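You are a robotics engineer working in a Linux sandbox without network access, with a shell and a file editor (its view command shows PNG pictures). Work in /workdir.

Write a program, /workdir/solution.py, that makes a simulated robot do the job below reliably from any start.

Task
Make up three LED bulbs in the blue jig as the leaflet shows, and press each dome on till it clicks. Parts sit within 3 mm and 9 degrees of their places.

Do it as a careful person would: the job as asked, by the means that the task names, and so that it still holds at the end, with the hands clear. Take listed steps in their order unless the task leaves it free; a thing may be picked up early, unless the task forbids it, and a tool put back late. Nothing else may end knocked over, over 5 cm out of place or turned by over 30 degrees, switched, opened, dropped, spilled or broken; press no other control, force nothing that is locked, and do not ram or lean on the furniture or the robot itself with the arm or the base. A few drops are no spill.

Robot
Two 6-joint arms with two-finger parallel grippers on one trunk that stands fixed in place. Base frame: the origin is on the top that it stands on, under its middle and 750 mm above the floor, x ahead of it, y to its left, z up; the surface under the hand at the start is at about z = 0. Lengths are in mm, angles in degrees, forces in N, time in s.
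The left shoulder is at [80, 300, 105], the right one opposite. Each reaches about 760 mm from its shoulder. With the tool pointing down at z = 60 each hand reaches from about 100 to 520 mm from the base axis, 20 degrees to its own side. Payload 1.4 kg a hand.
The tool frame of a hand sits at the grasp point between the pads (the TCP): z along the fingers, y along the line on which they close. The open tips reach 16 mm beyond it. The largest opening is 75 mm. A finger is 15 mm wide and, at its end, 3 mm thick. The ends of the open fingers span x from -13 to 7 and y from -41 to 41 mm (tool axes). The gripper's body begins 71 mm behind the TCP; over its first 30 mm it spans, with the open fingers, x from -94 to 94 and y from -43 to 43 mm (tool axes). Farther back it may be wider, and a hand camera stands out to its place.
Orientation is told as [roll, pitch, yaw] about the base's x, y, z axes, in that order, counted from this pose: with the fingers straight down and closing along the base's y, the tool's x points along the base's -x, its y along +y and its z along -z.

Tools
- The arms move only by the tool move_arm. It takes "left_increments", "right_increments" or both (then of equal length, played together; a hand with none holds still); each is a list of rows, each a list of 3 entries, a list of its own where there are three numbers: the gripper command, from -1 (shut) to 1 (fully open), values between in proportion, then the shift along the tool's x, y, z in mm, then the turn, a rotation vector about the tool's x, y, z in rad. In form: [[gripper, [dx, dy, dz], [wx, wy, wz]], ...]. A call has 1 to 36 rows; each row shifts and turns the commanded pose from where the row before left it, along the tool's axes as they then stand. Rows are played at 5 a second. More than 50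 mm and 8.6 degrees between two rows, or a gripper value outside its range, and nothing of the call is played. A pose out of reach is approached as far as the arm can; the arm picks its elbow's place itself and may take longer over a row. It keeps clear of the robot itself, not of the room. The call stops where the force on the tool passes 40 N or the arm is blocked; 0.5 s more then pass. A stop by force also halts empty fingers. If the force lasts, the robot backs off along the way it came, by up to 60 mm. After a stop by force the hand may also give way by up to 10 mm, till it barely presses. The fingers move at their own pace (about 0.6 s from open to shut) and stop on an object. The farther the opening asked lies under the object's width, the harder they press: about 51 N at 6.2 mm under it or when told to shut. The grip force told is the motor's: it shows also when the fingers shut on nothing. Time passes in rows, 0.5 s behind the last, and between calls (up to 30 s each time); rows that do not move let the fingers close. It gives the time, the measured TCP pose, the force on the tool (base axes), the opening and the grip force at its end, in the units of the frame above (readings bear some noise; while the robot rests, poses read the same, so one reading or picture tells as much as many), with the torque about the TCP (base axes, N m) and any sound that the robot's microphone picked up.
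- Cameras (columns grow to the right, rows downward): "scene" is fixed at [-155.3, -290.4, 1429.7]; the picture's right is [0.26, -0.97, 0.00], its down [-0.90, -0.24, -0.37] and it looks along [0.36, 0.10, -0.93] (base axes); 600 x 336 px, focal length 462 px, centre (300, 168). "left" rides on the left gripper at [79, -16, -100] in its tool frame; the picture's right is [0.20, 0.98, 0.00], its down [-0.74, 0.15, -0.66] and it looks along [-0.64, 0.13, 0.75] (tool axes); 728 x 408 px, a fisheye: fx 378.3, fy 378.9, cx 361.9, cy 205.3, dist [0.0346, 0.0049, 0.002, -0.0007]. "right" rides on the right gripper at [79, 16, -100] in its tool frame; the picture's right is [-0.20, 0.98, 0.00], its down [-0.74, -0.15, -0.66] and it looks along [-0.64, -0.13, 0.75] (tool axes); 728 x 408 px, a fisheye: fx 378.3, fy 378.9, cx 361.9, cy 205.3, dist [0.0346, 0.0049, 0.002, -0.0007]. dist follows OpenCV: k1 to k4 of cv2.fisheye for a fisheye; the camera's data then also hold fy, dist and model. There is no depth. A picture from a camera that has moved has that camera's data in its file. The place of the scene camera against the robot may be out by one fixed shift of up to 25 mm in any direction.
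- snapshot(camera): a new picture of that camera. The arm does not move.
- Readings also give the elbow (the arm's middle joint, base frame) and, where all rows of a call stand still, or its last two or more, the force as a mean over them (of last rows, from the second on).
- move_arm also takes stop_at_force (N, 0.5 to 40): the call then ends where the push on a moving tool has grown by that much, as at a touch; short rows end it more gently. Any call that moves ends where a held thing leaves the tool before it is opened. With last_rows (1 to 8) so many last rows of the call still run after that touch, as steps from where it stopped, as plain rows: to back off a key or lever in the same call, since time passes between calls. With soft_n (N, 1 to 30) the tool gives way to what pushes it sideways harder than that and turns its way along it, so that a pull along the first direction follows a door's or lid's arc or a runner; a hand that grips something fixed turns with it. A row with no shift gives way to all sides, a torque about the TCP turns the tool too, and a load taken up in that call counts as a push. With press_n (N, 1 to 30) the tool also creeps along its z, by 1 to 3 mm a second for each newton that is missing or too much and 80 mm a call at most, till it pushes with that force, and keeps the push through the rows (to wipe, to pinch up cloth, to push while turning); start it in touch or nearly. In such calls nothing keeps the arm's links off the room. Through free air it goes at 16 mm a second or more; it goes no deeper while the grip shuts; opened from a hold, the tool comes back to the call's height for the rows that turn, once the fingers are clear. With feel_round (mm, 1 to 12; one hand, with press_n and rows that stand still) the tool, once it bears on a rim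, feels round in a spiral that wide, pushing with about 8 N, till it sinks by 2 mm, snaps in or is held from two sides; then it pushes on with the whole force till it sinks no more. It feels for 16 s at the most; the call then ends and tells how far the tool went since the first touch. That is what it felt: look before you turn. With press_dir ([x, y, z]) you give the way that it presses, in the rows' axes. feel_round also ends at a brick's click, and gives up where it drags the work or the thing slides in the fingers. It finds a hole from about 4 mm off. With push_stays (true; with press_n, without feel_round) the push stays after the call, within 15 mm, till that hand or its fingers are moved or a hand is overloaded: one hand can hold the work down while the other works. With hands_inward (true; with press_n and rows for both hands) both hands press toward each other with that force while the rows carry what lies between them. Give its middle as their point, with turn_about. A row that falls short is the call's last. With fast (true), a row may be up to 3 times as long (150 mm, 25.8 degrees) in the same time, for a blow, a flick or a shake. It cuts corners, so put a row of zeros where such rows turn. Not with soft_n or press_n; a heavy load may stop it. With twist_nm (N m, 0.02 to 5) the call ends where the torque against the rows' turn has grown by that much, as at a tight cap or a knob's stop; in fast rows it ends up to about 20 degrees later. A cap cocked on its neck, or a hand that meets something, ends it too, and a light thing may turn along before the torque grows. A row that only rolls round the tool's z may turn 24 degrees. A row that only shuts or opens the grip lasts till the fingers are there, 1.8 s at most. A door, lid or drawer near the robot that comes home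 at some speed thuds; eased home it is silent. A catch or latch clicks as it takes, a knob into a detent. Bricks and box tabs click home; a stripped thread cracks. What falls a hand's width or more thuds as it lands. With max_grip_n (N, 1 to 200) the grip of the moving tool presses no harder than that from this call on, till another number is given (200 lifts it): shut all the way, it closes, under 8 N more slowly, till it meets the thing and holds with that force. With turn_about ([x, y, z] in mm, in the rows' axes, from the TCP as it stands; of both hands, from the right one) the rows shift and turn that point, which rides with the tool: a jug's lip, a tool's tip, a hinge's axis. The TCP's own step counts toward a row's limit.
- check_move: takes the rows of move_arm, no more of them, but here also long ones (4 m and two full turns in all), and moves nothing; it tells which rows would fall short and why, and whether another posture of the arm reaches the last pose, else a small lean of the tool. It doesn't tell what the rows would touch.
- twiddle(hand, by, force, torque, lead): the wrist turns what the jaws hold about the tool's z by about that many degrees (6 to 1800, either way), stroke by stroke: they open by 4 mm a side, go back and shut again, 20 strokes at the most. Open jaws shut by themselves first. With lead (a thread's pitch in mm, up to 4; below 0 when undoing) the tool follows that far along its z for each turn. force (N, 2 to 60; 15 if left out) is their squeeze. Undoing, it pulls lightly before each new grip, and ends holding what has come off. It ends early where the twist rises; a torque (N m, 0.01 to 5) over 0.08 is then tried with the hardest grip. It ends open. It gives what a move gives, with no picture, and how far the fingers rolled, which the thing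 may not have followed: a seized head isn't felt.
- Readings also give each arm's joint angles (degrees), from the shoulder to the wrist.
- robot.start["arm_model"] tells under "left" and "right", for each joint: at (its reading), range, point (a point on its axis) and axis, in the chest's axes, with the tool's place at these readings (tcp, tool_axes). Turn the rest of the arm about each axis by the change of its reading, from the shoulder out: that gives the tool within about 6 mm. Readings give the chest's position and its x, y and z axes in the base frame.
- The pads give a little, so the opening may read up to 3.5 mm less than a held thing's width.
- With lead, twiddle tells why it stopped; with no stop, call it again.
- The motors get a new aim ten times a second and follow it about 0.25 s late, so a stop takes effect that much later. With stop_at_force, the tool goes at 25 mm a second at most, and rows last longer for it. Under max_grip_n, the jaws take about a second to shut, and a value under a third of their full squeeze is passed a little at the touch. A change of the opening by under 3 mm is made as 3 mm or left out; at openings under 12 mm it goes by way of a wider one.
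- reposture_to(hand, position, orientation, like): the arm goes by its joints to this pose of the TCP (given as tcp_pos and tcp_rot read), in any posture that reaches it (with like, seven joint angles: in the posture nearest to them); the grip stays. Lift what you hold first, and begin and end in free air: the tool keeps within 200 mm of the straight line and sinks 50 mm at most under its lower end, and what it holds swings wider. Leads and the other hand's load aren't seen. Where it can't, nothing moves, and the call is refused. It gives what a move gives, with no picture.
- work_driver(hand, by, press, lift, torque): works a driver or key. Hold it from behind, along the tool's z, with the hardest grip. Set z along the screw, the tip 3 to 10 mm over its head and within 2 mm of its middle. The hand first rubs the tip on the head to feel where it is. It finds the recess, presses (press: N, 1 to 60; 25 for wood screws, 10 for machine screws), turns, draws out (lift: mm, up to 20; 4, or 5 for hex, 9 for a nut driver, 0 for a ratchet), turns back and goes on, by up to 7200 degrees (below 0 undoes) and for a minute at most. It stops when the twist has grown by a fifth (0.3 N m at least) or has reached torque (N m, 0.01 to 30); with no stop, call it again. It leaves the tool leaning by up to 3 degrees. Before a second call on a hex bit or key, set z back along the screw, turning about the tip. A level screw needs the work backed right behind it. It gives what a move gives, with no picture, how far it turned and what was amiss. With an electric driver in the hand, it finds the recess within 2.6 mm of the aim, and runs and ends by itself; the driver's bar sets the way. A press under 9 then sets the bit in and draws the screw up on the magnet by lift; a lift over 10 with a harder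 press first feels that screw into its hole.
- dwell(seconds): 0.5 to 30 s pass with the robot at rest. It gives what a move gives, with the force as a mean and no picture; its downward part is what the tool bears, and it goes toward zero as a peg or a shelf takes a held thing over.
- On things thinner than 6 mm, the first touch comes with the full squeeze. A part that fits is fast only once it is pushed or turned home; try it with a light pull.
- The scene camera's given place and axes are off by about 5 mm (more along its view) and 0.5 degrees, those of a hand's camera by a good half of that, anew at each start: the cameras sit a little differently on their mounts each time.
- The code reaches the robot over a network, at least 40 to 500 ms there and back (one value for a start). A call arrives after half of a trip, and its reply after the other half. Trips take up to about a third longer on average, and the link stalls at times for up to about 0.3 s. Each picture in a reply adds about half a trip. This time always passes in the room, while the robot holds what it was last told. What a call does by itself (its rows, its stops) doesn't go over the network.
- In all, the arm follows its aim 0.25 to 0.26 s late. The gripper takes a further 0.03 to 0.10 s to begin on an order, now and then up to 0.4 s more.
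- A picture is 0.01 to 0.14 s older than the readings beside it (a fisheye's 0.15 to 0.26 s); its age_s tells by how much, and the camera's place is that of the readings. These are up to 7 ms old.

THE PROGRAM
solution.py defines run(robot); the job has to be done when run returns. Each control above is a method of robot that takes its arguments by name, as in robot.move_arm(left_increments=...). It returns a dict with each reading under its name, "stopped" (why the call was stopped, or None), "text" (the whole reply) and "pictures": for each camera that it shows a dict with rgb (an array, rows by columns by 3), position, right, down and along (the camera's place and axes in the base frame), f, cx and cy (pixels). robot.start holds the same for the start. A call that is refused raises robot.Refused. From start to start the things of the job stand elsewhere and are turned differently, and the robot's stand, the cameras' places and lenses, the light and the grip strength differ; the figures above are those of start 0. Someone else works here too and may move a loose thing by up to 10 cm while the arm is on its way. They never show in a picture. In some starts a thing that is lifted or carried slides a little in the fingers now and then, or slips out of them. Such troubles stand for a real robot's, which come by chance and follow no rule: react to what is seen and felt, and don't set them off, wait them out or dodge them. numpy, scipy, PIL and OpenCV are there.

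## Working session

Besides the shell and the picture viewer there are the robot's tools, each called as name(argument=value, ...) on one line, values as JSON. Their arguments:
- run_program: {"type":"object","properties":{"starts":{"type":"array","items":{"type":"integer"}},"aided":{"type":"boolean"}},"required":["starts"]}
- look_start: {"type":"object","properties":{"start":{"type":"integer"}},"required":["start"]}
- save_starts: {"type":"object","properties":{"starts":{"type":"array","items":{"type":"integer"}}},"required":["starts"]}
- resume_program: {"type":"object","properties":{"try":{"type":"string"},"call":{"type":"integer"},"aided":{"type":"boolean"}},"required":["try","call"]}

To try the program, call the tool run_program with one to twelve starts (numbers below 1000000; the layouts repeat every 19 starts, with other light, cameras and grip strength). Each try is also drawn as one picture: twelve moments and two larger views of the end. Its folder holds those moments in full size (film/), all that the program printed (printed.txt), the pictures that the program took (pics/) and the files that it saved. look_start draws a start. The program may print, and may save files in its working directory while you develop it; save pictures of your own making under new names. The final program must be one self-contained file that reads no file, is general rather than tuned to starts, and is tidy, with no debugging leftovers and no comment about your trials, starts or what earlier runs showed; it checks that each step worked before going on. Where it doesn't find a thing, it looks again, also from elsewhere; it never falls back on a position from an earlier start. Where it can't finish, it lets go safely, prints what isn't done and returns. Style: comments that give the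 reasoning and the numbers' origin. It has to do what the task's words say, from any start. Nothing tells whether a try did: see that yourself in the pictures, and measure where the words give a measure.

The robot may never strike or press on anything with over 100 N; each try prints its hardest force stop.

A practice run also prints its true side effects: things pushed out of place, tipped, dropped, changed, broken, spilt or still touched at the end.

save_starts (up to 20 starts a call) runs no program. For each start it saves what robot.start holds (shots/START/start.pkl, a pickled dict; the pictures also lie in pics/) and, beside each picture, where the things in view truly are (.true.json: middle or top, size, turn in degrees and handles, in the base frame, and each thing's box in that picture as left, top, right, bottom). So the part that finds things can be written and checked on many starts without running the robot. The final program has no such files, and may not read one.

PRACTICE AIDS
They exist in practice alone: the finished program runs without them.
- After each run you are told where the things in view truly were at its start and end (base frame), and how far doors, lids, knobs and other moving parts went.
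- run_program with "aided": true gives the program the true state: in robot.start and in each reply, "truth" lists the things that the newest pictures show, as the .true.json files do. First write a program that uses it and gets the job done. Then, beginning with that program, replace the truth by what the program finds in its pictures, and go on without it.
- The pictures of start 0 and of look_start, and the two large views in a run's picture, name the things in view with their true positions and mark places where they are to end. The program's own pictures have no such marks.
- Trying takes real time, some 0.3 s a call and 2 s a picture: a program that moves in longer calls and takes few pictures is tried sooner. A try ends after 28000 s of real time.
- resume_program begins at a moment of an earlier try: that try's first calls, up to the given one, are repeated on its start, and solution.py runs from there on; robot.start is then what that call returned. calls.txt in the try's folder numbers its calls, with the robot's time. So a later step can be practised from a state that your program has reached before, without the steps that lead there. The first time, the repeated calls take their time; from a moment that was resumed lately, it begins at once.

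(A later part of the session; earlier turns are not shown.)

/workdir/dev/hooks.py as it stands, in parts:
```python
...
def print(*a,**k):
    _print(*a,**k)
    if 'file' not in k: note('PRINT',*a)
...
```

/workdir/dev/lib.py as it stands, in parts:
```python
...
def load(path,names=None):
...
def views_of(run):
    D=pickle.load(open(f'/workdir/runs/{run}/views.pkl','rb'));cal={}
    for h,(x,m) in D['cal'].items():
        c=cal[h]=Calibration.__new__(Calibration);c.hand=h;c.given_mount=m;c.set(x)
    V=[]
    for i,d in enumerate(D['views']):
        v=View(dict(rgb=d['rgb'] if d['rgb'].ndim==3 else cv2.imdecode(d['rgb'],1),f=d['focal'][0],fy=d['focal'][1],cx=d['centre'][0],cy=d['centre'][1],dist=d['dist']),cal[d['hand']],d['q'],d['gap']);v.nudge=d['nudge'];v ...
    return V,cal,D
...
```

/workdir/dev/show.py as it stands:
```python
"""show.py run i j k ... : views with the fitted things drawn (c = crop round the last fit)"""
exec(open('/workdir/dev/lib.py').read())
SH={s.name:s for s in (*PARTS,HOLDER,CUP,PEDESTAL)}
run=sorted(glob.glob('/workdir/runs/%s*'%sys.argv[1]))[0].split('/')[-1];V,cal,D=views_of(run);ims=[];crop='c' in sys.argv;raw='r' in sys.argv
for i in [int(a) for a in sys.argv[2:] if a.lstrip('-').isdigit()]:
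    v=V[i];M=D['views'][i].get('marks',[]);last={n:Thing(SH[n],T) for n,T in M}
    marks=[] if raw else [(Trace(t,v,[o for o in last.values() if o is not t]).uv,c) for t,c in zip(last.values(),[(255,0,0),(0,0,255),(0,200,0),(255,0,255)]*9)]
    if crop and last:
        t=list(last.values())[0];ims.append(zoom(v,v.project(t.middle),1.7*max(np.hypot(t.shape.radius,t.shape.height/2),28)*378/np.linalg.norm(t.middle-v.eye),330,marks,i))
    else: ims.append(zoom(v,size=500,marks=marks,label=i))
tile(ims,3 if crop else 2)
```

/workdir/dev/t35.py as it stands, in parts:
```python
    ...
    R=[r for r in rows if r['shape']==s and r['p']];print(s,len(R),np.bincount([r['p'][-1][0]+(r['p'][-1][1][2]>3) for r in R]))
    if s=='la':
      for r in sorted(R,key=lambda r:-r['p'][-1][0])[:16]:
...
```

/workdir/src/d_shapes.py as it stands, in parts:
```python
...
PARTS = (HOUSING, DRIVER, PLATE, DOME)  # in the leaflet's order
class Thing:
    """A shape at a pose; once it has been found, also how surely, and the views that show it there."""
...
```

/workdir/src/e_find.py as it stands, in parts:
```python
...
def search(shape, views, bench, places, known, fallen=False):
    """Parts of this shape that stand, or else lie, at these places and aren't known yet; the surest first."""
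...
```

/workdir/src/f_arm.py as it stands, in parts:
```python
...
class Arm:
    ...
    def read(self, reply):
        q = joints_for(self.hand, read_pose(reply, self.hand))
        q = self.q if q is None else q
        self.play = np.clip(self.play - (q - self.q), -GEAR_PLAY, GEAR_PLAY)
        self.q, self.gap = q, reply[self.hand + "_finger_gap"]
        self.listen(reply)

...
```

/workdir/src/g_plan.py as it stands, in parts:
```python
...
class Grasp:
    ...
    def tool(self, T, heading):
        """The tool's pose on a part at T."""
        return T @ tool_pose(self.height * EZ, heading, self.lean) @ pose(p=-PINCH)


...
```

run_program(starts=[51,60,38,39,43,42,55,50], aided=true)

```text
start 51: the program ran to its end; ended at 1200 s after 418 calls; force stops 0; side effects: none; picture: runs/037_start51/film.png
truly, at the start (base frame, mm): bulb housing middle [392.0, 87.0, 45.0], turned 99.0 degrees; green driver board middle [444.0, -162.0, 26.0], turned -61.0 degrees; yellow-dotted lamp plate middle [304.0, -400.0, 26.0], turned -90.0 degrees; bulb housing middle [478.0, 119.0, 45.0], turned 169.0 degrees; yellow-dotted lamp plate middle [304.0, -475.0, 26.0], turned -90.0 degrees; bulb housing middle [278.0, 133.0, 45.0], turned 75.0 degrees; green driver board middle [461.0, 203.0, 26.0], turned -145.0 degrees; yellow-dotted lamp plate middle [304.0, -550.0, 26.0], turned -90.0 degrees; opal dome middle [409.0, -251.0, 35.0], turned -52.0 degrees; opal dome middle [350.0, -627.0, 35.0], turned 175.0 degrees; opal dome middle [489.0, -531.0, 35.0], turned 111.0 degrees; bulb job board middle [359.0, -190.0, 19.0], turned -90.0 degrees; blue bulb jig middle [314.0, -190.0, 35.0], turned -90.0 degrees; bulb leaflet middle [628.0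, -158.0, 133.0], turned -90.0 degrees
truly, at the end (base frame, mm): bulb housing middle [314.0, -190.0, 73.0], turned 93.0 degrees; green driver board middle [315.0, -286.0, 94.0], turned -117.0 degrees; yellow-dotted lamp plate middle [314.0, -96.0, 99.0], turned -35.0 degrees; bulb housing middle [314.0, -285.0, 73.0], turned 92.0 degrees; green driver board middle [314.0, -190.0, 94.0], turned 97.0 degrees; yellow-dotted lamp plate middle [314.0, -190.0, 99.0], turned -27.0 degrees; bulb housing middle [314.0, -95.0, 73.0], turned 93.0 degrees; green driver board middle [314.0, -95.0, 94.0], turned 169.0 degrees; yellow-dotted lamp plate middle [314.0, -286.0, 99.0], turned -43.0 degrees; opal dome middle [314.0, -190.0, 123.0], turned -82.0 degrees; opal dome middle [314.0, -285.0, 123.0], turned -125.0 degrees; opal dome middle [314.0, -95.0, 123.0], turned 171.0 degrees; blue bulb jig middle [314.0, -190.0, 35.0], turned -90.0 degrees; bulb job board middle [359.0, -190.0, 19.0], turned -90.0 degrees; bulb leaflet middle [628.0, -158.0, 133.0], turned -90.0 degrees
truly, parts that move: mailer left front ear turns from 90 (shut) to 0 (open) degrees: -0 at the start, -0 to -0 on the way, -0 at the end; mailer right front ear turns from 90 (shut) to 0 (open) degrees: -0 at the start, -0 to -0 on the way, -0 at the end
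Setback: the fingers met something
Setback: left hand out of reach, approached as far as the arm can
Setback: left hand out of reach, approached as far as the arm can
Setback: the driver board is not where it was

start 60: the program ran to its end; ended at 814 s after 342 calls; force stops 0; side effects: none; picture: runs/037_start60/film.png
truly, at the start (base frame, mm): bulb housing middle [158.0, 211.0, 45.0], turned -121.0 degrees; green driver board middle [419.0, -99.0, 26.0], turned 95.0 degrees; yellow-dotted lamp plate middle [254.0, -350.0, 26.0], turned -90.0 degrees; bulb housing middle [174.0, -125.0, 45.0], turned -150.0 degrees; green driver board middle [337.0, 275.0, 26.0], turned -155.0 degrees; yellow-dotted lamp plate middle [254.0, -425.0, 26.0], turned -90.0 degrees; bulb housing middle [198.0, 71.0, 45.0], turned 26.0 degrees; green driver board middle [430.0, 257.0, 26.0], turned -61.0 degrees; yellow-dotted lamp plate middle [254.0, -500.0, 26.0], turned -90.0 degrees; opal dome middle [399.0, -280.0, 35.0], turned 132.0 degrees; opal dome middle [159.0, -385.0, 35.0], turned 65.0 degrees; opal dome middle [175.0, -262.0, 35.0], turned -10.0 degrees; bulb job board middle [309.0, -140.0, 19.0], turned -90.0 degrees; blue bulb jig middle [264.0, -140.0, 35.0], turned -90.0 degrees; bulb leaflet middle [577.0, -145.0, 133.0], turned -91.0 degrees
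truly, at the end (base frame, mm): bulb housing middle [264.0, -235.0, 73.0], turned 93.0 degrees; bulb housing middle [264.0, -45.0, 73.0], turned -88.0 degrees; bulb housing middle [264.0, -140.0, 73.0], turned -91.0 degrees; opal dome middle [264.0, -235.0, 123.0], turned 118.0 degrees; opal dome middle [264.0, -45.0, 123.0], turned -54.0 degrees; opal dome middle [264.0, -140.0, 123.0], turned -178.0 degrees; blue bulb jig middle [264.0, -140.0, 35.0], turned -90.0 degrees; bulb job board middle [309.0, -140.0, 19.0], turned -90.0 degrees; bulb leaflet middle [577.0, -145.0, 133.0], turned -91.0 degrees
Setback: right hand out of reach, approached as far as the arm can
Setback: right hand out of reach, approached as far as the arm can
Setback: no dome within reach
Setback: no dome within reach

start 38: the program ran to its end; ended at 806 s after 328 calls; force stops 0; side effects: none; picture: runs/037_start38/film.png
truly, at the start (base frame, mm): bulb housing middle [219.0, 10.0, 45.0], turned -36.0 degrees; green driver board middle [485.0, 31.0, 26.0], turned -47.0 degrees; yellow-dotted lamp plate middle [304.0, -400.0, 26.0], turned -90.0 degrees; bulb housing middle [484.0, 147.0, 45.0], turned 123.0 degrees; green driver board middle [244.0, -104.0, 26.0], turned -107.0 degrees; yellow-dotted lamp plate middle [304.0, -475.0, 26.0], turned -90.0 degrees; bulb housing middle [405.0, 246.0, 45.0], turned 159.0 degrees; green driver board middle [229.0, 237.0, 26.0], turned 66.0 degrees; yellow-dotted lamp plate middle [304.0, -550.0, 26.0], turned -90.0 degrees; opal dome middle [430.0, -220.0, 35.0], turned -148.0 degrees; opal dome middle [436.0, -542.0, 35.0], turned 166.0 degrees; opal dome middle [366.0, -629.0, 35.0], turned 64.0 degrees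; bulb job board middle [359.0, -190.0, 19.0], turned -90.0 degrees; blue bulb jig middle [314.0, -190.0, 35.0], turned -90.0 degrees; bulb leaflet middle [626.0, -209.0, 133.0], turned -90.0 degrees
truly, at the end (base frame, mm): bulb housing middle [314.0, -285.0, 73.0], turned -87.0 degrees; green driver board middle [314.0, -285.0, 94.0], turned -79.0 degrees; yellow-dotted lamp plate middle [315.0, -190.0, 99.0], turned -34.0 degrees; bulb housing middle [314.0, -190.0, 73.0], turned 89.0 degrees; green driver board middle [315.0, -190.0, 94.0], turned -66.0 degrees; yellow-dotted lamp plate middle [315.0, -95.0, 99.0], turned -2.0 degrees; bulb housing middle [314.0, -95.0, 73.0], turned 92.0 degrees; green driver board middle [315.0, -94.0, 94.0], turned 79.0 degrees; yellow-dotted lamp plate middle [314.0, -284.0, 99.0], turned -48.0 degrees; opal dome middle [314.0, -190.0, 123.0], turned -61.0 degrees; opal dome middle [314.0, -95.0, 123.0], turned -106.0 degrees; opal dome middle [314.0, -285.0, 123.0], turned 121.0 degrees; blue bulb jig middle [314.0, -190.0, 35.0], turned -90.0 degrees; bulb job board middle [359.0, -190.0, 19.0], turned -90.0 degrees; bulb leaflet middle [626.0, -209.0, 133.0], turned -90.0 degrees

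start 39: the program ran to its end; ended at 1061 s after 441 calls; force stops 0; side effects: none; picture: runs/037_start39/film.png
truly, at the start (base frame, mm): bulb housing middle [234.0, 149.0, 45.0], turned 82.0 degrees; green driver board middle [341.0, -63.0, 26.0], turned 9.0 degrees; yellow-dotted lamp plate middle [254.0, -300.0, 26.0], turned -90.0 degrees; bulb housing middle [339.0, 406.0, 20.0], turned -168.0 degrees; green driver board middle [359.0, 230.0, 26.0], turned 106.0 degrees; yellow-dotted lamp plate middle [254.0, -375.0, 26.0], turned -90.0 degrees; bulb housing middle [456.0, 193.0, 45.0], turned -64.0 degrees; green driver board middle [156.0, 270.0, 26.0], turned -175.0 degrees; yellow-dotted lamp plate middle [254.0, -450.0, 26.0], turned -90.0 degrees; opal dome middle [426.0, -179.0, 35.0], turned -16.0 degrees; opal dome middle [338.0, -335.0, 35.0], turned 50.0 degrees; opal dome middle [336.0, -524.0, 35.0], turned 40.0 degrees; bulb job board middle [309.0, -90.0, 19.0], turned -90.0 degrees; blue bulb jig middle [264.0, -90.0, 35.0], turned -90.0 degrees; bulb leaflet middle [577.0, -101.0, 133.0], turned -91.0 degrees
truly, at the end (base frame, mm): bulb housing middle [264.0, -90.0, 73.0], turned 93.0 degrees; green driver board middle [265.0, -185.0, 94.0], turned 10.0 degrees; bulb housing middle [264.0, -185.0, 73.0], turned 93.0 degrees; green driver board middle [264.0, 5.0, 94.0], turned 57.0 degrees; bulb housing middle [264.0, 5.0, 73.0], turned -92.0 degrees; green driver board middle [265.0, -90.0, 94.0], turned -147.0 degrees; opal dome middle [264.0, 5.0, 123.0], turned -1.0 degrees; opal dome middle [264.0, -90.0, 123.0], turned 110.0 degrees; opal dome middle [264.0, -185.0, 123.0], turned 115.0 degrees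; blue bulb jig middle [264.0, -90.0, 35.0], turned -90.0 degrees; bulb job board middle [309.0, -90.0, 19.0], turned -90.0 degrees; bulb leaflet middle [577.0, -101.0, 133.0], turned -91.0 degrees
Setback: the pins did not find the slots

start 43: the program ran to its end; ended at 873 s after 361 calls; force stops 0; side effects: none; picture: runs/037_start43/film.png
truly, at the start (base frame, mm): bulb housing middle [229.0, 103.0, 45.0], turned 122.0 degrees; green driver board middle [432.0, -8.0, 26.0], turned 177.0 degrees; yellow-dotted lamp plate middle [304.0, -300.0, 26.0], turned -90.0 degrees; bulb housing middle [398.0, 394.0, 20.0], turned 23.0 degrees; green driver board middle [495.0, 142.0, 26.0], turned -178.0 degrees; yellow-dotted lamp plate middle [304.0, -375.0, 26.0], turned -90.0 degrees; bulb housing middle [261.0, 334.0, 45.0], turned 179.0 degrees; green driver board middle [339.0, 273.0, 26.0], turned 139.0 degrees; yellow-dotted lamp plate middle [304.0, -450.0, 26.0], turned -90.0 degrees; opal dome middle [437.0, -206.0, 35.0], turned -43.0 degrees; opal dome middle [288.0, -546.0, 30.0], turned -177.0 degrees; opal dome middle [430.0, -380.0, 35.0], turned -29.0 degrees; bulb job board middle [359.0, -90.0, 19.0], turned -90.0 degrees; blue bulb jig middle [314.0, -90.0, 35.0], turned -90.0 degrees; bulb leaflet middle [625.0, -43.0, 133.0], turned -90.0 degrees
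truly, at the end (base frame, mm): bulb housing middle [314.0, -185.0, 73.0], turned 93.0 degrees; green driver board middle [314.0, -185.0, 94.0], turned 143.0 degrees; yellow-dotted lamp plate middle [314.0, 5.0, 99.0], turned -31.0 degrees; bulb housing middle [314.0, -90.0, 73.0], turned -88.0 degrees; green driver board middle [314.0, -89.0, 94.0], turned 142.0 degrees; yellow-dotted lamp plate middle [314.0, -89.0, 99.0], turned -22.0 degrees; bulb housing middle [314.0, 5.0, 73.0], turned 87.0 degrees; green driver board middle [314.0, 5.0, 94.0], turned 79.0 degrees; yellow-dotted lamp plate middle [314.0, -185.0, 99.0], turned -24.0 degrees; opal dome middle [314.0, -185.0, 123.0], turned -57.0 degrees; opal dome middle [314.0, 5.0, 123.0], turned -71.0 degrees; opal dome middle [314.0, -90.0, 123.0], turned 33.0 degrees; blue bulb jig middle [314.0, -90.0, 35.0], turned -90.0 degrees; bulb job board middle [359.0, -90.0, 19.0], turned -90.0 degrees

start 42: the program ran to its end; ended at 820 s after 367 calls; force stops 0; side effects: none; picture: runs/037_start42/film.png
truly, at the start (base frame, mm): bulb housing middle [211.0, 81.0, 45.0], turned 84.0 degrees; green driver board middle [401.0, -36.0, 26.0], turned 97.0 degrees; yellow-dotted lamp plate middle [304.0, -400.0, 26.0], turned -90.0 degrees; bulb housing middle [478.0, 124.0, 45.0], turned -172.0 degrees; green driver board middle [429.0, 51.0, 26.0], turned 167.0 degrees; yellow-dotted lamp plate middle [304.0, -475.0, 26.0], turned -90.0 degrees; bulb housing middle [330.0, 246.0, 45.0], turned 91.0 degrees; green driver board middle [481.0, 194.0, 26.0], turned 175.0 degrees; yellow-dotted lamp plate middle [304.0, -550.0, 26.0], turned -90.0 degrees; opal dome middle [425.0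, -330.0, 35.0], turned 152.0 degrees; opal dome middle [447.0, -463.0, 35.0], turned 104.0 degrees; opal dome middle [444.0, -582.0, 35.0], turned -72.0 degrees; blue bulb jig middle [314.0, -190.0, 35.0], turned -90.0 degrees; bulb job board middle [359.0, -190.0, 19.0], turned -90.0 degrees; new armature middle [219.0, -910.0, 78.0], turned -90.0 degrees; wooden armature block middle [219.0, -910.0, 12.0], turned -90.0 degrees
truly, at the end (base frame, mm): bulb housing middle [314.0, -190.0, 73.0], turned 90.0 degrees; green driver board middle [315.0, -190.0, 94.0], turned 117.0 degrees; yellow-dotted lamp plate middle [314.0, -95.0, 99.0], turned -39.0 degrees; bulb housing middle [314.0, -285.0, 73.0], turned -91.0 degrees; green driver board middle [314.0, -285.0, 94.0], turned 136.0 degrees; yellow-dotted lamp plate middle [315.0, -190.0, 99.0], turned -54.0 degrees; bulb housing middle [314.0, -95.0, 73.0], turned 87.0 degrees; green driver board middle [314.0, -95.0, 94.0], turned 134.0 degrees; yellow-dotted lamp plate middle [314.0, -285.0, 99.0], turned -45.0 degrees; opal dome middle [314.0, -190.0, 123.0], turned 169.0 degrees; opal dome middle [314.0, -95.0, 123.0], turned 152.0 degrees; opal dome middle [314.0, -285.0, 123.0], turned -26.0 degrees; blue bulb jig middle [314.0, -190.0, 35.0], turned -90.0 degrees; bulb job board middle [359.0, -190.0, 19.0], turned -90.0 degrees; bulb leaflet middle [629.0, -186.0, 133.0], turned -91.0 degrees
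Setback: stopped in row 8 (left hand): the held thing left the tool; the commanded pose is now the measured one
Setback: the dome is not where it was

start 55: the program ran to its end; ended at 822 s after 322 calls; force stops 0; side effects: none; picture: runs/037_start55/film.png
truly, at the start (base frame, mm): bulb housing middle [164.0, 63.0, 45.0], turned -64.0 degrees; green driver board middle [389.0, 191.0, 26.0], turned -45.0 degrees; yellow-dotted lamp plate middle [254.0, -200.0, 26.0], turned -90.0 degrees; bulb housing middle [177.0, 224.0, 45.0], turned 178.0 degrees; green driver board middle [346.0, 248.0, 26.0], turned -29.0 degrees; yellow-dotted lamp plate middle [254.0, -275.0, 26.0], turned -90.0 degrees; bulb housing middle [333.0, 465.0, 33.0], turned 167.0 degrees; green driver board middle [252.0, 448.0, 26.0], turned 16.0 degrees; yellow-dotted lamp plate middle [254.0, -350.0, 26.0], turned -90.0 degrees; opal dome middle [371.0, -57.0, 35.0], turned -172.0 degrees; opal dome middle [282.0, -423.0, 35.0], turned -102.0 degrees; opal dome middle [178.0, -238.0, 35.0], turned -169.0 degrees; bulb job board middle [309.0, 10.0, 19.0], turned -90.0 degrees; bulb leaflet middle [582.0, 22.0, 133.0], turned -91.0 degrees; blue bulb jig middle [264.0, 10.0, 35.0], turned -90.0 degrees
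truly, at the end (base frame, mm): bulb housing middle [264.0, -85.0, 73.0], turned -86.0 degrees; bulb housing middle [264.0, 10.0, 73.0], turned 89.0 degrees; bulb housing middle [264.0, 105.0, 73.0], turned 91.0 degrees; opal dome middle [264.0, 105.0, 123.0], turned -143.0 degrees; opal dome middle [264.0, 10.0, 123.0], turned -13.0 degrees; opal dome middle [264.0, -85.0, 123.0], turned 10.0 degrees; blue bulb jig middle [264.0, 10.0, 35.0], turned -90.0 degrees; bulb job board middle [309.0, 10.0, 19.0], turned -90.0 degrees; new armature middle [169.0, -710.0, 78.0], turned -90.0 degrees; bulb leaflet middle [582.0, 22.0, 133.0], turned -91.0 degrees

start 50: the program ran to its end; ended at 915 s after 362 calls; force stops 0; side effects: none; picture: runs/037_start50/film.png
truly, at the start (base frame, mm): bulb housing middle [221.0, 170.0, 45.0], turned -162.0 degrees; green driver board middle [460.0, -93.0, 26.0], turned -80.0 degrees; yellow-dotted lamp plate middle [304.0, -400.0, 26.0], turned -90.0 degrees; bulb housing middle [205.0, -121.0, 45.0], turned 117.0 degrees; green driver board middle [395.0, 282.0, 9.0], turned -178.0 degrees; yellow-dotted lamp plate middle [304.0, -475.0, 26.0], turned -90.0 degrees; bulb housing middle [445.0, 110.0, 45.0], turned -150.0 degrees; green driver board middle [242.0, 45.0, 26.0], turned 68.0 degrees; yellow-dotted lamp plate middle [304.0, -550.0, 26.0], turned -90.0 degrees; opal dome middle [463.0, -242.0, 35.0], turned -149.0 degrees; opal dome middle [408.0, -423.0, 35.0], turned -168.0 degrees; opal dome middle [467.0, -536.0, 35.0], turned -133.0 degrees; bulb job board middle [359.0, -190.0, 19.0], turned -90.0 degrees; blue bulb jig middle [314.0, -190.0, 35.0], turned -90.0 degrees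; bulb leaflet middle [621.0, -190.0, 133.0], turned -90.0 degrees
truly, at the end (base frame, mm): bulb housing middle [314.0, -285.0, 73.0], turned 91.0 degrees; bulb housing middle [314.0, -190.0, 73.0], turned 90.0 degrees; green driver board middle [315.0, -285.0, 94.0], turned 18.0 degrees; bulb housing middle [314.0, -95.0, 73.0], turned -90.0 degrees; green driver board middle [315.0, -190.0, 94.0], turned 41.0 degrees; opal dome middle [314.0, -285.0, 123.0], turned 152.0 degrees; opal dome middle [314.0, -190.0, 123.0], turned -119.0 degrees; opal dome middle [314.0, -95.0, 123.0], turned -56.0 degrees; blue bulb jig middle [314.0, -190.0, 35.0], turned -90.0 degrees; bulb job board middle [359.0, -190.0, 19.0], turned -90.0 degrees; bulb leaflet middle [621.0, -190.0, 133.0], turned -90.0 degrees
```

```bash
cd /workdir; mkdir -p old/v037 && cp src/* old/v037/; python3 dev/t35.py 037 | grep -v "^  "; grep -h " dip " runs/037*/log.txt | sed 's/.*dip \[//' | awk '{printf "%.1f ",$3}'; echo; for s in 51 60 39 42; do echo == $s; python3 dev/brief.py 037_start$s | cut -c1-300 | grep -B2 -A3 "Setback" | grep -v "KEY\|STOPPED"; done
```

```text
ho 25 [23  0  0  1  1]
dr 24 [24]
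la 25 [24  0  0  0  0  0  1]
-0.4 0.4 1.1 1.7 1.8 1.3 0.6 0.8 0.6 1.4 1.7 2.0 0.6 0.9 1.0 1.7 1.6 1.7 0.1 0.0 0.3 1.4 1.3 1.6 0.5 -0.3 0.0 5.6 4.2 5.6 5.2 1.6 1.0 0.8 0.2 0.7 1.1 1.4 2.1 0.8 0.6 5.0 4.2 4.7 4.9 5.8 4.4 0.4 1.6 2.2 2.1 0.0 0.4 0.5 2.4 1.6 1.9 
== 51
[81 v27] PLAN housing right 5.33 lean 30 h 56.0 [386.96 86.77 45.22] 0.86 -> [308.13 -190.84 40.] 0.0 
    v28 take[-1.14 -0.07 0.23 0.2 1.25 0.] 0.65
[89 v28] PRINT Setback: the fingers met something 
[92 v28] pins -12.04 0.52 
[92 v28] pins -83.94 1.0 
[92 v28] PLAN housing right 5.54 lean 30 h 56.0 [386.96 86.77 45.22] 0.86 -> [308.13 -190.84 40.] 0.0 
--
    v46 take[-0.2 0.34 0.1 -0.32 -1.57 0.7] 0.79
[199 v46] PRINT Setback: left hand out of reach, approached as far as the arm can 
[202 v46] PLAN driver board left 26.39 lean 80 h 18.0 [170.9 152.36 9.69] 115.49 -> [430.88 -132.51 22.03] 40.0 
    v47 take[-0.13 0.38 0.03 -0.38 -1.35 0.82] 0.74
[205 v47] PRINT Setback: left hand out of reach, approached as far as the arm can 
[208 v47] PLAN driver board right 9.76 lean -100 h 18.0 [170.9 152.36 9.69] 115.49 -> [239.68 70.14 27.09] 113.0 
    v48 take[-1.38 0.04 -0.31 -0.18 0.35 0.36] 0.29
[216 v50] confirm driver board 0.66 [171.12 152.34 9.72] 118.01 
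[216 v50] PRINT Setback: the driver board is not where it was 
[219 v50] PLAN driver board right 16.09 lean 130 h 18.0 [171.12 152.34 9.72] 118.01 -> [223.9 -431.86 27.09] 113.0 
    v51 take[0.37 0.65 -0.13 0.31 -0.97 -0.6] 0.78 gap9.1 v52 h(0.5,-0.5,0.6,-0°|0.87,0.87)
[236 v53] spot driver board [231.9 -440.59 20.14] [232. -441. 18.] t113 0.76 
== 60
    v58 take[0. 0.26 0.05 0.01 0. -0.] 0.86
[278 v58] PRINT Setback: right hand out of reach, approached as far as the arm can 
[281 v58] PLAN dome right 39.16 lean -40 h 16.0 [175.43 -259.2 35.4] 1.47 -> [388.27 -134.71 12.] 0.0 
    v59 take[-0.03 0.12 -0.13 0. 0. -0.] 0.87
[284 v59] PRINT Setback: right hand out of reach, approached as far as the arm can 
[292 v61] confirm dome 0.67 [174.61 -258.75 36.35] 8.23 
[292 v61] PRINT Setback: no dome within reach 
[296 v63] confirm dome 0.69 [174.72 -259.66 35.96] 5.01 
[296 v63] PRINT Setback: no dome within reach 
[296 v63] PLAN dome right 29.18 lean -20 h 16.0 [174.72 -259.66 35.96] 5.01 -> [387.73 -84.72 12.] 0.0 
    v64 take[0.44 1.03 -0.33 0.03 -0. 0.] 0.87 gap54.9 v65 h(-1.0,0.3,-0.5,-0°|0.87,0.87)
[312 v66] spot dome [387.95 -84.11 37.81] [390. -86. 36.] t0 0.87 [389. -81. 32.] t82 0.64 
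== 39
[71 v27] PLAN housing left 2.01 lean 20 h 56.0 [227.54 147.6 45.19] 0.53 -> [259.28 -91.87 40.] 0.0 
    v28 take[0.1 0.35 -0.37 0.77 0.12 0.] 0.77 gap54.0 v29 h(2.2,0.1,-0.1,2°|0.19,0.31) n[-0.05 -0.07] [0.71] 0(4.9,-8.4,29.4) 1(2.7,-6.1,30.1) 2(-2.1,5.5,32.0) 3(-9.9,14.9,10.9) 3(-9.6,14.1,9.7) 3t(-9.5,13.3,9.6) 3t(-9.6,12.6,9.5) 3t(-9.3,12.9,9.3) 3t(-8.2,12.2,9.4) 3t(-7.7,11.2,9.5) 3t(-7.5,10.8,9
[98 v29] PRINT Setback: the pins did not find the slots 
    v30 h(17.2,-0.3,-1.8,14°|0.11,0.31)
[108 v31] spot housing [222.2 147.83 52.4] [211. 162. 45.] t0 0.70 
== 42Traceback (most recent call last):
  File "/workdir/dev/t35.py", line 24, in <module>
    print('  ',r['run'],r['v'],'hops',r['p'][-1][0],'lean',r['lean'],'out %d head %d skid %.1f@%d Czz %.1f'%(r['out'],r['head'],np.hypot(*sk),bearing(sk),r['C'][2,2]),np.array(first[-2][:5]).round(1),np.array(first[-1][:3]).round(1))
                                                                                                                                                                                ~~~~~^^^^
IndexError: list index out of range
Traceback (most recent call last):
  File "/workdir/dev/brief.py", line 15, in <module>
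    elif ' held ' in l: k=re.findall(r'\[(.*?)\]',l);v=[float(x) for x in k[1].split()];b=[float(x) for x in k[2].split()];line.append('v%s h(%.1f,%.1f,%.1f,%.0f°|%.2f,%.2f)'%(m.group(2),*v[:3],v[4],b[0]-.14,max(b[1:])))
                                                                          ~^^^
IndexError: list index out of range
```

```bash
cd /workdir && sed -i "s/elif ' held ' in l:/elif '] held ' in l:/" dev/brief.py && sed -i "s/    if s=='la':/    if 0:/" dev/t35.py && python3 dev/brief.py 037_start42 | cut -c1-300 | grep -B3 -A7 "Setback" | grep -v "KEY\|STOPPED"; echo; python3 dev/brief.py 037_start39 52 135 | cut -c1-600; for s in 51 60 38 39 43 42 55 50; do python3 dev/brief.py 037_start$s | grep -B1 "dip[4-9]" | cut -c1-700; done; sed -n '/\[8[1-9] /p' runs/037_start51/log.txt | grep reach | cut -c1-200; grep KEY runs/037_start60/log.txt | cut -c1-220; grep PLAN runs/037_start60/log.txt | tail -5
```

```text
    v34 take[-0.64 0.77 0. 0.46 0.82 0.01] 0.85 gap54.3
[106 v34] PRINT Setback: stopped in row 8 (left hand): the held thing left the tool; the commanded pose is now the measured one 
[111 v35] spot housing [474.5 -21.07 22.] [521. -77. 35.] t20 0.52 [437. 28. 32.] t74 0.84 
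[116 v37] confirm housing 0.94 [436.84 28.4 32.2] 75.16 
[116 v37] PLAN housing right 7.53 lean -40 h 56.0 [436.84 28.4 32.2] 75.16 -> [250.26 -189.14 12.] 0.0 
    v38 take[0.45 -0.06 -0.08 0.04 -0.29 -0.03] 0.84 gap54.0 v39 h(0.6,-0.2,0.2,0°|0.14,0.25)
[134 v40] spot housing [250.79 -188.86 44.75] 
[137 v41] spot housing [250.79 -188.86 22.] [249. -189. 45.] t1 0.73 
[142 v43] confirm housing 0.82 [248.84 -188.22 45.15] 0.83 
--
[303 v67] PLAN dome right 1.15 lean 20 h 16.0 [463.56 -458.12 35.69] 1.98 -> [325.26 -187.63 100.] 0.0 
    v68 take[-0.02 -0.05 -0.02 0.02 -0.04 -0.] 0.0
[309 v70] confirm dome 0.0 [461.04 -459.49 33.92] 3.39 
[309 v70] PRINT Setback: the dome is not where it was 
[314 v71] spot dome [463.56 -458.12 22.] [389. -412. 35.] t0 0.84 [386. -422. 35.] t96 0.63 
[318 v73] confirm dome 0.67 [388.78 -412.3 35.61] 0.48 
[318 v73] PLAN dome right 1.24 lean 20 h 16.0 [388.78 -412.3 35.61] 0.48 -> [323.23 -92.36 100.] 0.0 
    v74 take[-0.23 0.16 0.14 -0.01 0.05 0.] 0.63 gap54.9 v75 h(-0.6,0.3,1.2,0°|0.69,0.72) n[0.67 0.68] [0.63] dip1.6 0(-0.4,-0.5,1.7) p5 p8 p11 p14 SNAP p17 v76 insp 0.75 1.26 2.19
[342 v76] PLAN dome right 4.06 lean 20 h 16.0 [439.15 -325.5 35.52] 1.52 -> [325.26 -187.63 100.] 0.0 
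    v77 take[-0.42 -0.18 0.08 0.14 0.12 0.] 0.68 gap54.9 v78 h(-0.5,0.3,1.0,0°|0.66,0.71) n[0.54 0.16] [0.65] dip1.7 0(0.8,1.0,1.6) p5 p8 p11 p14 SNAP p17 v79 insp 0.82 1.5 2.13

[52 v24] found ho [450. 193. 46.] t1 0.90 ho [228. 148. 45.] t0 0.79 dr [352. 230. 26.] t0 0.86 dr [336. -64. 26.] t0 0.84 dr [148. 268. 26.] t1 0.75 la [251. -377. 26.] t0 0.87 la [252. -452. 26.] t1 0.84 la [251. -302. 26.] t0 0.83 do [335. -337. 35.] t1 0.79 do [334. -526. 36.] t2 0.77 do [422. -180. 35.] t2 0.76 ho [331. 408
[52 v24] pins -63.02 0.65 
[52 v24] PLAN housing left 3.21 lean 20 h 56.0 [449.93 193.45 45.51] 1.52 -> [258.58 3.35 40.] 0.0 
    v25 take[-0.75 -0.43 -0.29 -0.69 1.37 0.] 0.79 gap54.3 v26 h(-0.4,1.1,-0.2,-0°|0.79,0.79) n[-0.15 0.2] [0.82] 0(-0.2,0.7,15.3) 0(0.1,-0.1,7.7) 0(-0.7,-0.1,0.9) v27 insp 0.76 0.61 0.2
[71 v27] pins 84.16 0.71 
[71 v27] PLAN housing left 2.01 lean 20 h 56.0 [227.54 147.6 45.19] 0.53 -> [259.28 -91.87 40.] 0.0 
    v28 take[0.1 0.35 -0.37 0.77 0.12 0.] 0.77 gap54.0 v29 h(2.2,0.1,-0.1,2°|0.19,0.31) n[-0.05 -0.07] [0.71] 0(4.9,-8.4,29.4) 1(2.7,-6.1,30.1) 2(-2.1,5.5,32.0) 3(-9.9,14.9,10.9) 3(-9.6,14.1,9.7) 3t(-9.5,13.3,9.6) 3t(-9.6,12.6,9.5) 3t(-9.3,12.9,9.3) 3t(-8.2,12.2,9.4) 3t(-7.7,11.2,9.5) 3t(-7.5,10.8,9.5) 3t(-7.5,10.6,9.5)
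[98 v29] PRINT Setback: the pins did not find the slots 
    v30 h(17.2,-0.3,-1.8,14°|0.11,0.31)
[108 v31] spot housing [222.2 147.83 52.4] [211. 162. 45.] t0 0.70 
[111 v32] KEY heard thud, thud, thud 
[113 v33] confirm housing 0.22 [211.56 161.6 44.25] 3.15 
[116 v34] spot housing [211.29 161.52 22.] 
[118 v35] spot housing [286.29 161.52 22.] [316. 144. 32.] t73 0.61 
[123 v37] confirm housing 0.93 [315.91 144.07 31.27] 73.26 
[123 v37] PLAN housing left 6.24 lean 90 h 56.0 [331.37 407.51 19.23] 72.86 -> [192.5 -61.8 23.19] 74.0 
    v38 take[-0.58 0.23 0.93 -0.42 0.01 -0.27] 1.07 gap54.3
[203 v48] PLAN lamp plate right 3.43 lean 20 h 9.3 [243.23 -204.74 25.94] 0.16 -> [257.31 100.58 93.] 0.0 
    v49 take[0.17 0.09 -0.18 0.02 -0.43 -0.] 0.71 gap16.9 v50 h(-0.1,-0.2,-0.0,-0°|0.72,0.72) n[0.08 1.05] [0.69] dip5.0 0(-0.4,2.9,5.5) dip4.2 1(0.3,2.8,4.5) dip4.7 2(-0.5,3.3,4.4) dip4.9 3(3.0,1.8,4.7) dip5.8 4(-2.0,2.0,4.4) dip4.4 5(0.3,2.4,4.0) v51 h(-0.3,0.1,-0.4,-4°|0.63,0.72) n[-0.04 -0.99] [0.7] dip0.4 0(-0.5,-0.7,0.7) v52 insp 0.61 1.22 1.44
[269 v63] PLAN dome right 0.98 lean 20 h 16.0 [485.52 -523.84 35.68] 2.86 -> [321.97 -87.7 100.] 0.0 
    v64 take[-0.33 0.16 -0.21 -0.88 0.29 -0.04] 0.54 gap54.9 v65 h(1.1,-0.2,0.1,7°|0.50,0.65) n[0.14 0.38] [0.64] dip5.6 0(4.2,4.9,5.4) dip4.2 1(3.0,1.1,4.5) dip5.6 2(3.7,4.5,5.9) dip5.2 3(4.0,1.6,5.5) 4(-0.3,0.7,4.9) 4(-0.6,0.5,2.4) p5 p8 p11 p14 p17 SNAP p20 v66 insp 0.74 0.98 0.49
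[86 v28]     reach [-0.3  -1.72 -2.5  -0.23  0.33 -0.05] 3.09 [ 0.07 -0.02 -0.21  0.03  0.07  0.01]
[87 v28]     reach [-0.78  0.49 -1.76  0.02  0.13  0.1 ] 2.0 [-0.03 -0.03 -0.13  0.13  0.06 -0.01]
[88 v28]     reach [ 0.12  0.99 -2.14 -0.11  0.16 -0.05] 2.36 [-0.03 -0.26  0.17 -0.02 -0.   -0.07]
[89 v28]     reach [-1.28 -1.65 -3.48 -0.37  0.22 -0.05] 4.11 [-0.01  0.03 -0.5   0.16 -0.05 -0.02]
[245 v53] KEY heard snap
[270 v56] KEY heard snap
[278 v58] KEY right hand out of reach, approached as far as the arm can row 8 (row 8: the arm would meet the robot's body; short by 3.0 mm and 0.0 degrees)
[284 v59] KEY right hand out of reach, approached as far as the arm can row 8 (row 8: the arm would meet the robot's body; short by 4.0 mm and 1.0 degrees)
[336 v70] KEY heard snap
[250 v54] PLAN dome right 2.01 lean 20 h 16.0 [ 399.88 -274.79   35.39] 0.56 -> [ 264.27 -231.17  100.  ] 0.0
[275 v57] PLAN dome right 31.12 lean -40 h 16.0 [ 175.43 -259.2    35.4 ] 1.47 -> [ 388.8  -184.71   12.  ] 0.0
[281 v58] PLAN dome right 39.16 lean -40 h 16.0 [ 175.43 -259.2    35.4 ] 1.47 -> [ 388.27 -134.71   12.  ] 0.0
[296 v63] PLAN dome right 29.18 lean -20 h 16.0 [ 174.72 -259.66   35.96] 5.01 -> [387.73 -84.72  12.  ] 0.0
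[317 v68] PLAN dome left 3.06 lean 30 h 16.0 [389.25 -85.92  35.47] 2.25 -> [ 263.31 -136.04  100.  ] 0.0
```

```bash
cd /workdir && python3 dev/show.py 037_start39 28 29 30 31 r
```

```text
(no output)
```

View /workdir/v/a.png

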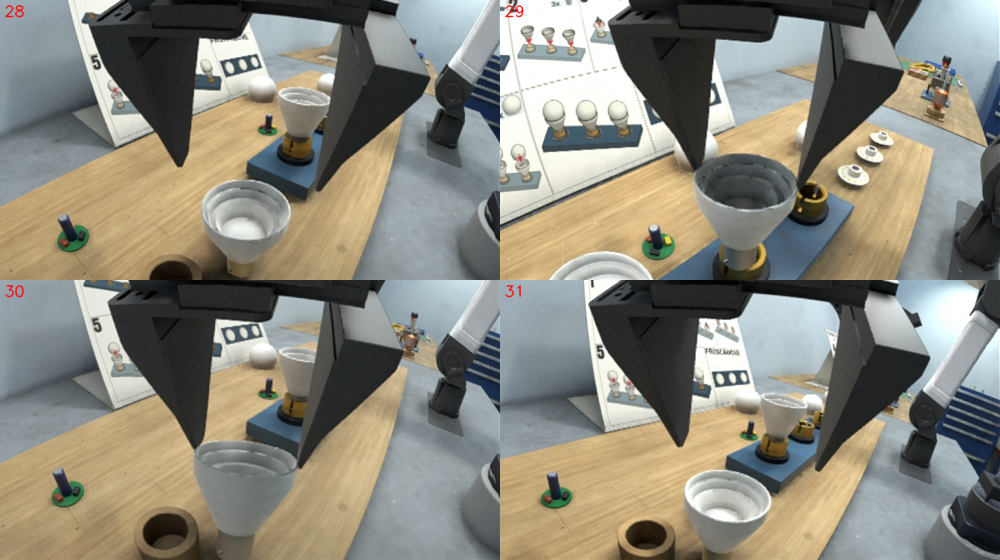

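```bash
cd /workdir && cat > dev/t36.py <<'EOF'
"""in-hand views with low first belief: truth relative to planned"""
exec(open('/workdir/dev/lib.py').read())
import re,os
KEY={'ho':'housing','dr':'driver','la':'plate','do':'dome'}
for run in sorted(os.path.basename(d) for p in sys.argv[1:] for d in glob.glob('/workdir/runs/%s*'%p)):
    if not os.path.exists(f'/workdir/runs/{run}/views.pkl'): continue
    D=None
    for l in open(f'/workdir/runs/{run}/log.txt'):
        m=re.match(r'\[(\d+) v(-?\d+)\]',l)
        if 'PLAN' in l: shape=l.split('PLAN ')[1][:2];lean=int(re.search(r'lean (-?\d+)',l).group(1))
        if '] held ' in l:
            k=re.findall(r'\[(.*?)\]',l);v=np.array([float(x) for x in k[1].split()]);b=[float(x) for x in k[2].split()]
            if b[0]-.14<.45 or max(b[1:])>b[0]:
                D=D or pickle.load(open(f'/workdir/runs/{run}/views.pkl','rb'));d=D['views'][int(m.group(2))]
                T=d['marks'][0][1];S={s.name:s for s in PARTS}[d['marks'][0][0]];mid=Thing(S,T).middle
                tr=min([t for t in d['truth'] or [] if KEY[shape] in t['name']],key=lambda t:np.linalg.norm(t['centre']-mid),default=None)
                print(run[4:],'v'+m.group(2),shape,'lean',lean,'b %.2f %.2f'%(b[0]-.14,max(b[1:])),v[[0,1,2,4]].round(1),'| dz true %.0f tilt true %s planned %.0f'%(tr['centre'][2]-mid[2],tr['tilt'],Thing(S,T).tilt) if tr else None)
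EOF
python3 dev/t36.py 028 031 032 033 034 037
cat > dev/t37.py <<'EOF'
exec(open('/workdir/dev/lib.py').read())
V,cal,D=views_of('037_start39')
for i in (30,31,32,33,34): print(i,V[i].hand,(cal[V[i].hand].tool(V[i].q))[:3,3].round(),V[i].q.round(),[(t['centre'],t['tilt']) for t in V[i].truth if 'housing' in t['name']])
EOF
python3 dev/t37.py; sed -n 107,113p runs/037_start39/calls.txt
```

```text
start1 v60 ho lean 80 b -0.06 0.00 [-0.7 -0.2 -1.1  0.6] | dz true -1 tilt true 75 planned 74
start1 v88 dr lean -20 b -0.06 0.65 [ -0.3   0.5   0.4 -11.5] | dz true 1 tilt true 1 planned 0
start1 v129 do lean 20 b 0.44 0.56 [-0.3 -0.2  0.6  0.1] | dz true -1 tilt true 1 planned 1
start19 v55 la lean 10 b 0.09 0.70 [2.1 0.1 3.5 1.4] | dz true -4 tilt true 1 planned 0
start19 v58 la lean 10 b 0.63 0.82 [-1.7 -0.1  1.  -6.1] | dz true -1 tilt true 7 planned 3
start21 v41 dr lean 110 b 0.00 0.70 [-1.3  1.1  0.4  6.2] | dz true 1 tilt true 112 planned 113
start21 v46 dr lean -70 b 0.00 0.00 [ 0.4 -0.6  0.2 -0. ] | dz true -2 tilt true 42 planned 41
start24 v41 ho lean -50 b 0.37 0.37 [-0.2  0.6  0.2  0. ] | dz true 2 tilt true 1 planned 1
start31 v39 ho lean -50 b 0.34 0.35 [-1.8  0.2 -0.6 -1.2] | dz true 1 tilt true 4 planned 3
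start31 v54 dr lean 110 b 0.00 0.78 [-1.   0.3  1.1  1.5] | dz true 2 tilt true 111 planned 113
start31 v59 dr lean -70 b 0.00 0.00 [-0.7 -0.1 -0.3  0.5] | dz true -1 tilt true 22 planned 19
start31 v73 la lean 20 b 0.19 0.77 [1.8 0.  3.6 0.3] | dz true -3 tilt true 1 planned 0
start34 v41 ho lean -60 b 0.37 0.38 [-0.7 -0.1  0.5  0.4] | dz true 1 tilt true 0 planned 1
start44 v66 do lean 20 b 0.48 0.66 [ 1.9  0.1 -0.8  6.6] | dz true -0 tilt true 7 planned 0
start29 v26 ho lean 20 b 0.44 0.80 [ 6.5  1.1 -5.8  6.8] | dz true 3 tilt true 7 planned 3
start35 v34 ho lean -60 b 0.36 0.37 [0.1 0.4 0.2 0.4] | dz true 0 tilt true 1 planned 1
start35 v63 la lean 10 b 0.13 0.74 [1.1 0.1 4.  0.6] | dz true -4 tilt true 1 planned 1
start41 v63 la lean 10 b 0.17 0.77 [ 1.4  0.   5.5 -2.1] | dz true -5 tilt true 2 planned 0
start39 v29 ho lean 20 b 0.19 0.31 [ 2.2  0.2 -0.   1.6] | dz true -15 tilt true 5 planned 1
start39 v30 ho lean 20 b 0.11 0.31 [17.2 -0.3 -1.8 13.8] | dz true -13 tilt true 19 planned 1
start39 v44 ho lean -40 b 0.44 0.44 [ 2.9 -0.2 -0.5  2.8] | dz true 0 tilt true 3 planned 2
start39 v53 ho lean -60 b 0.42 0.42 [ 0.3  0.3 -0.2  0.4] | dz true 1 tilt true 1 planned 1
start39 v68 dr lean -30 b 0.00 0.00 [-0.   0.  -0.1  0.7] | dz true 1 tilt true 1 planned 0
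start42 v39 ho lean -40 b 0.14 0.25 [ 0.6 -0.2  0.2  0.4] | dz true 1 tilt true 3 planned 2
start43 v32 ho lean 90 b 0.39 0.97 [-0.2  0.2  9.1 -8.9] | dz true -3 tilt true 65 planned 73
start43 v37 ho lean -40 b 0.40 0.41 [-1.   0.2  0.1 -0.4] | dz true 2 tilt true 2 planned 2
start50 v43 dr lean 110 b 0.00 0.84 [-0.7  0.8  0.4  3. ] | dz true 2 tilt true 111 planned 113
start50 v48 dr lean -80 b 0.00 0.00 [-0.2 -0.2 -0.2 -0.2] | dz true -5 tilt true 42 planned 41
start50 v65 do lean 20 b 0.50 0.65 [ 1.1 -0.2  0.1  7.2] | dz true -0 tilt true 5 planned 1
start51 v57 dr lean 90 b 0.00 0.20 [  4.5  -0.1   9.4 -17.8] | dz true 1 tilt true 37 planned 40
30 left [219. 159. 100.] [ 39. -21. 126.  56.  79. -25.] [([221.0, 170.0, 56.0], 19), ([339.0, 406.0, 20.0], 74), ([264.0, 5.0, 73.0], 0)]
31 left [200. 172. 126.] [ 29. -34. 129.  59.  67. -30.] [([217.0, 163.0, 45.0], 0), ([339.0, 406.0, 20.0], 74), ([264.0, 5.0, 73.0], 0)]
32 left [171. 184. 140.] [ 44. -28. 121.  72.  92.  15.] [([259.0, 160.0, 43.0], 96), ([339.0, 406.0, 20.0], 74), ([264.0, 5.0, 73.0], 0)]
33 right [214.  92. 124.] [ 64.  15.  87.  48.  73. -17.] [([322.0, 145.0, 32.0], 74), ([339.0, 406.0, 20.0], 74), ([264.0, 5.0, 73.0], 0)]
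34 left [225. 192. 154.] [ 45. -14. 109.  83.  89. -74.] [([322.0, 145.0, 32.0], 74), ([339.0, 406.0, 20.0], 74), ([264.0, 5.0, 73.0], 0)]
107 258.9 s move_arm
108 259.0 s snapshot
109 264.1 s move_arm
110 264.1 s snapshot
111 267.4 s move_arm
112 271.5 s move_arm
113 271.6 s snapshot
```

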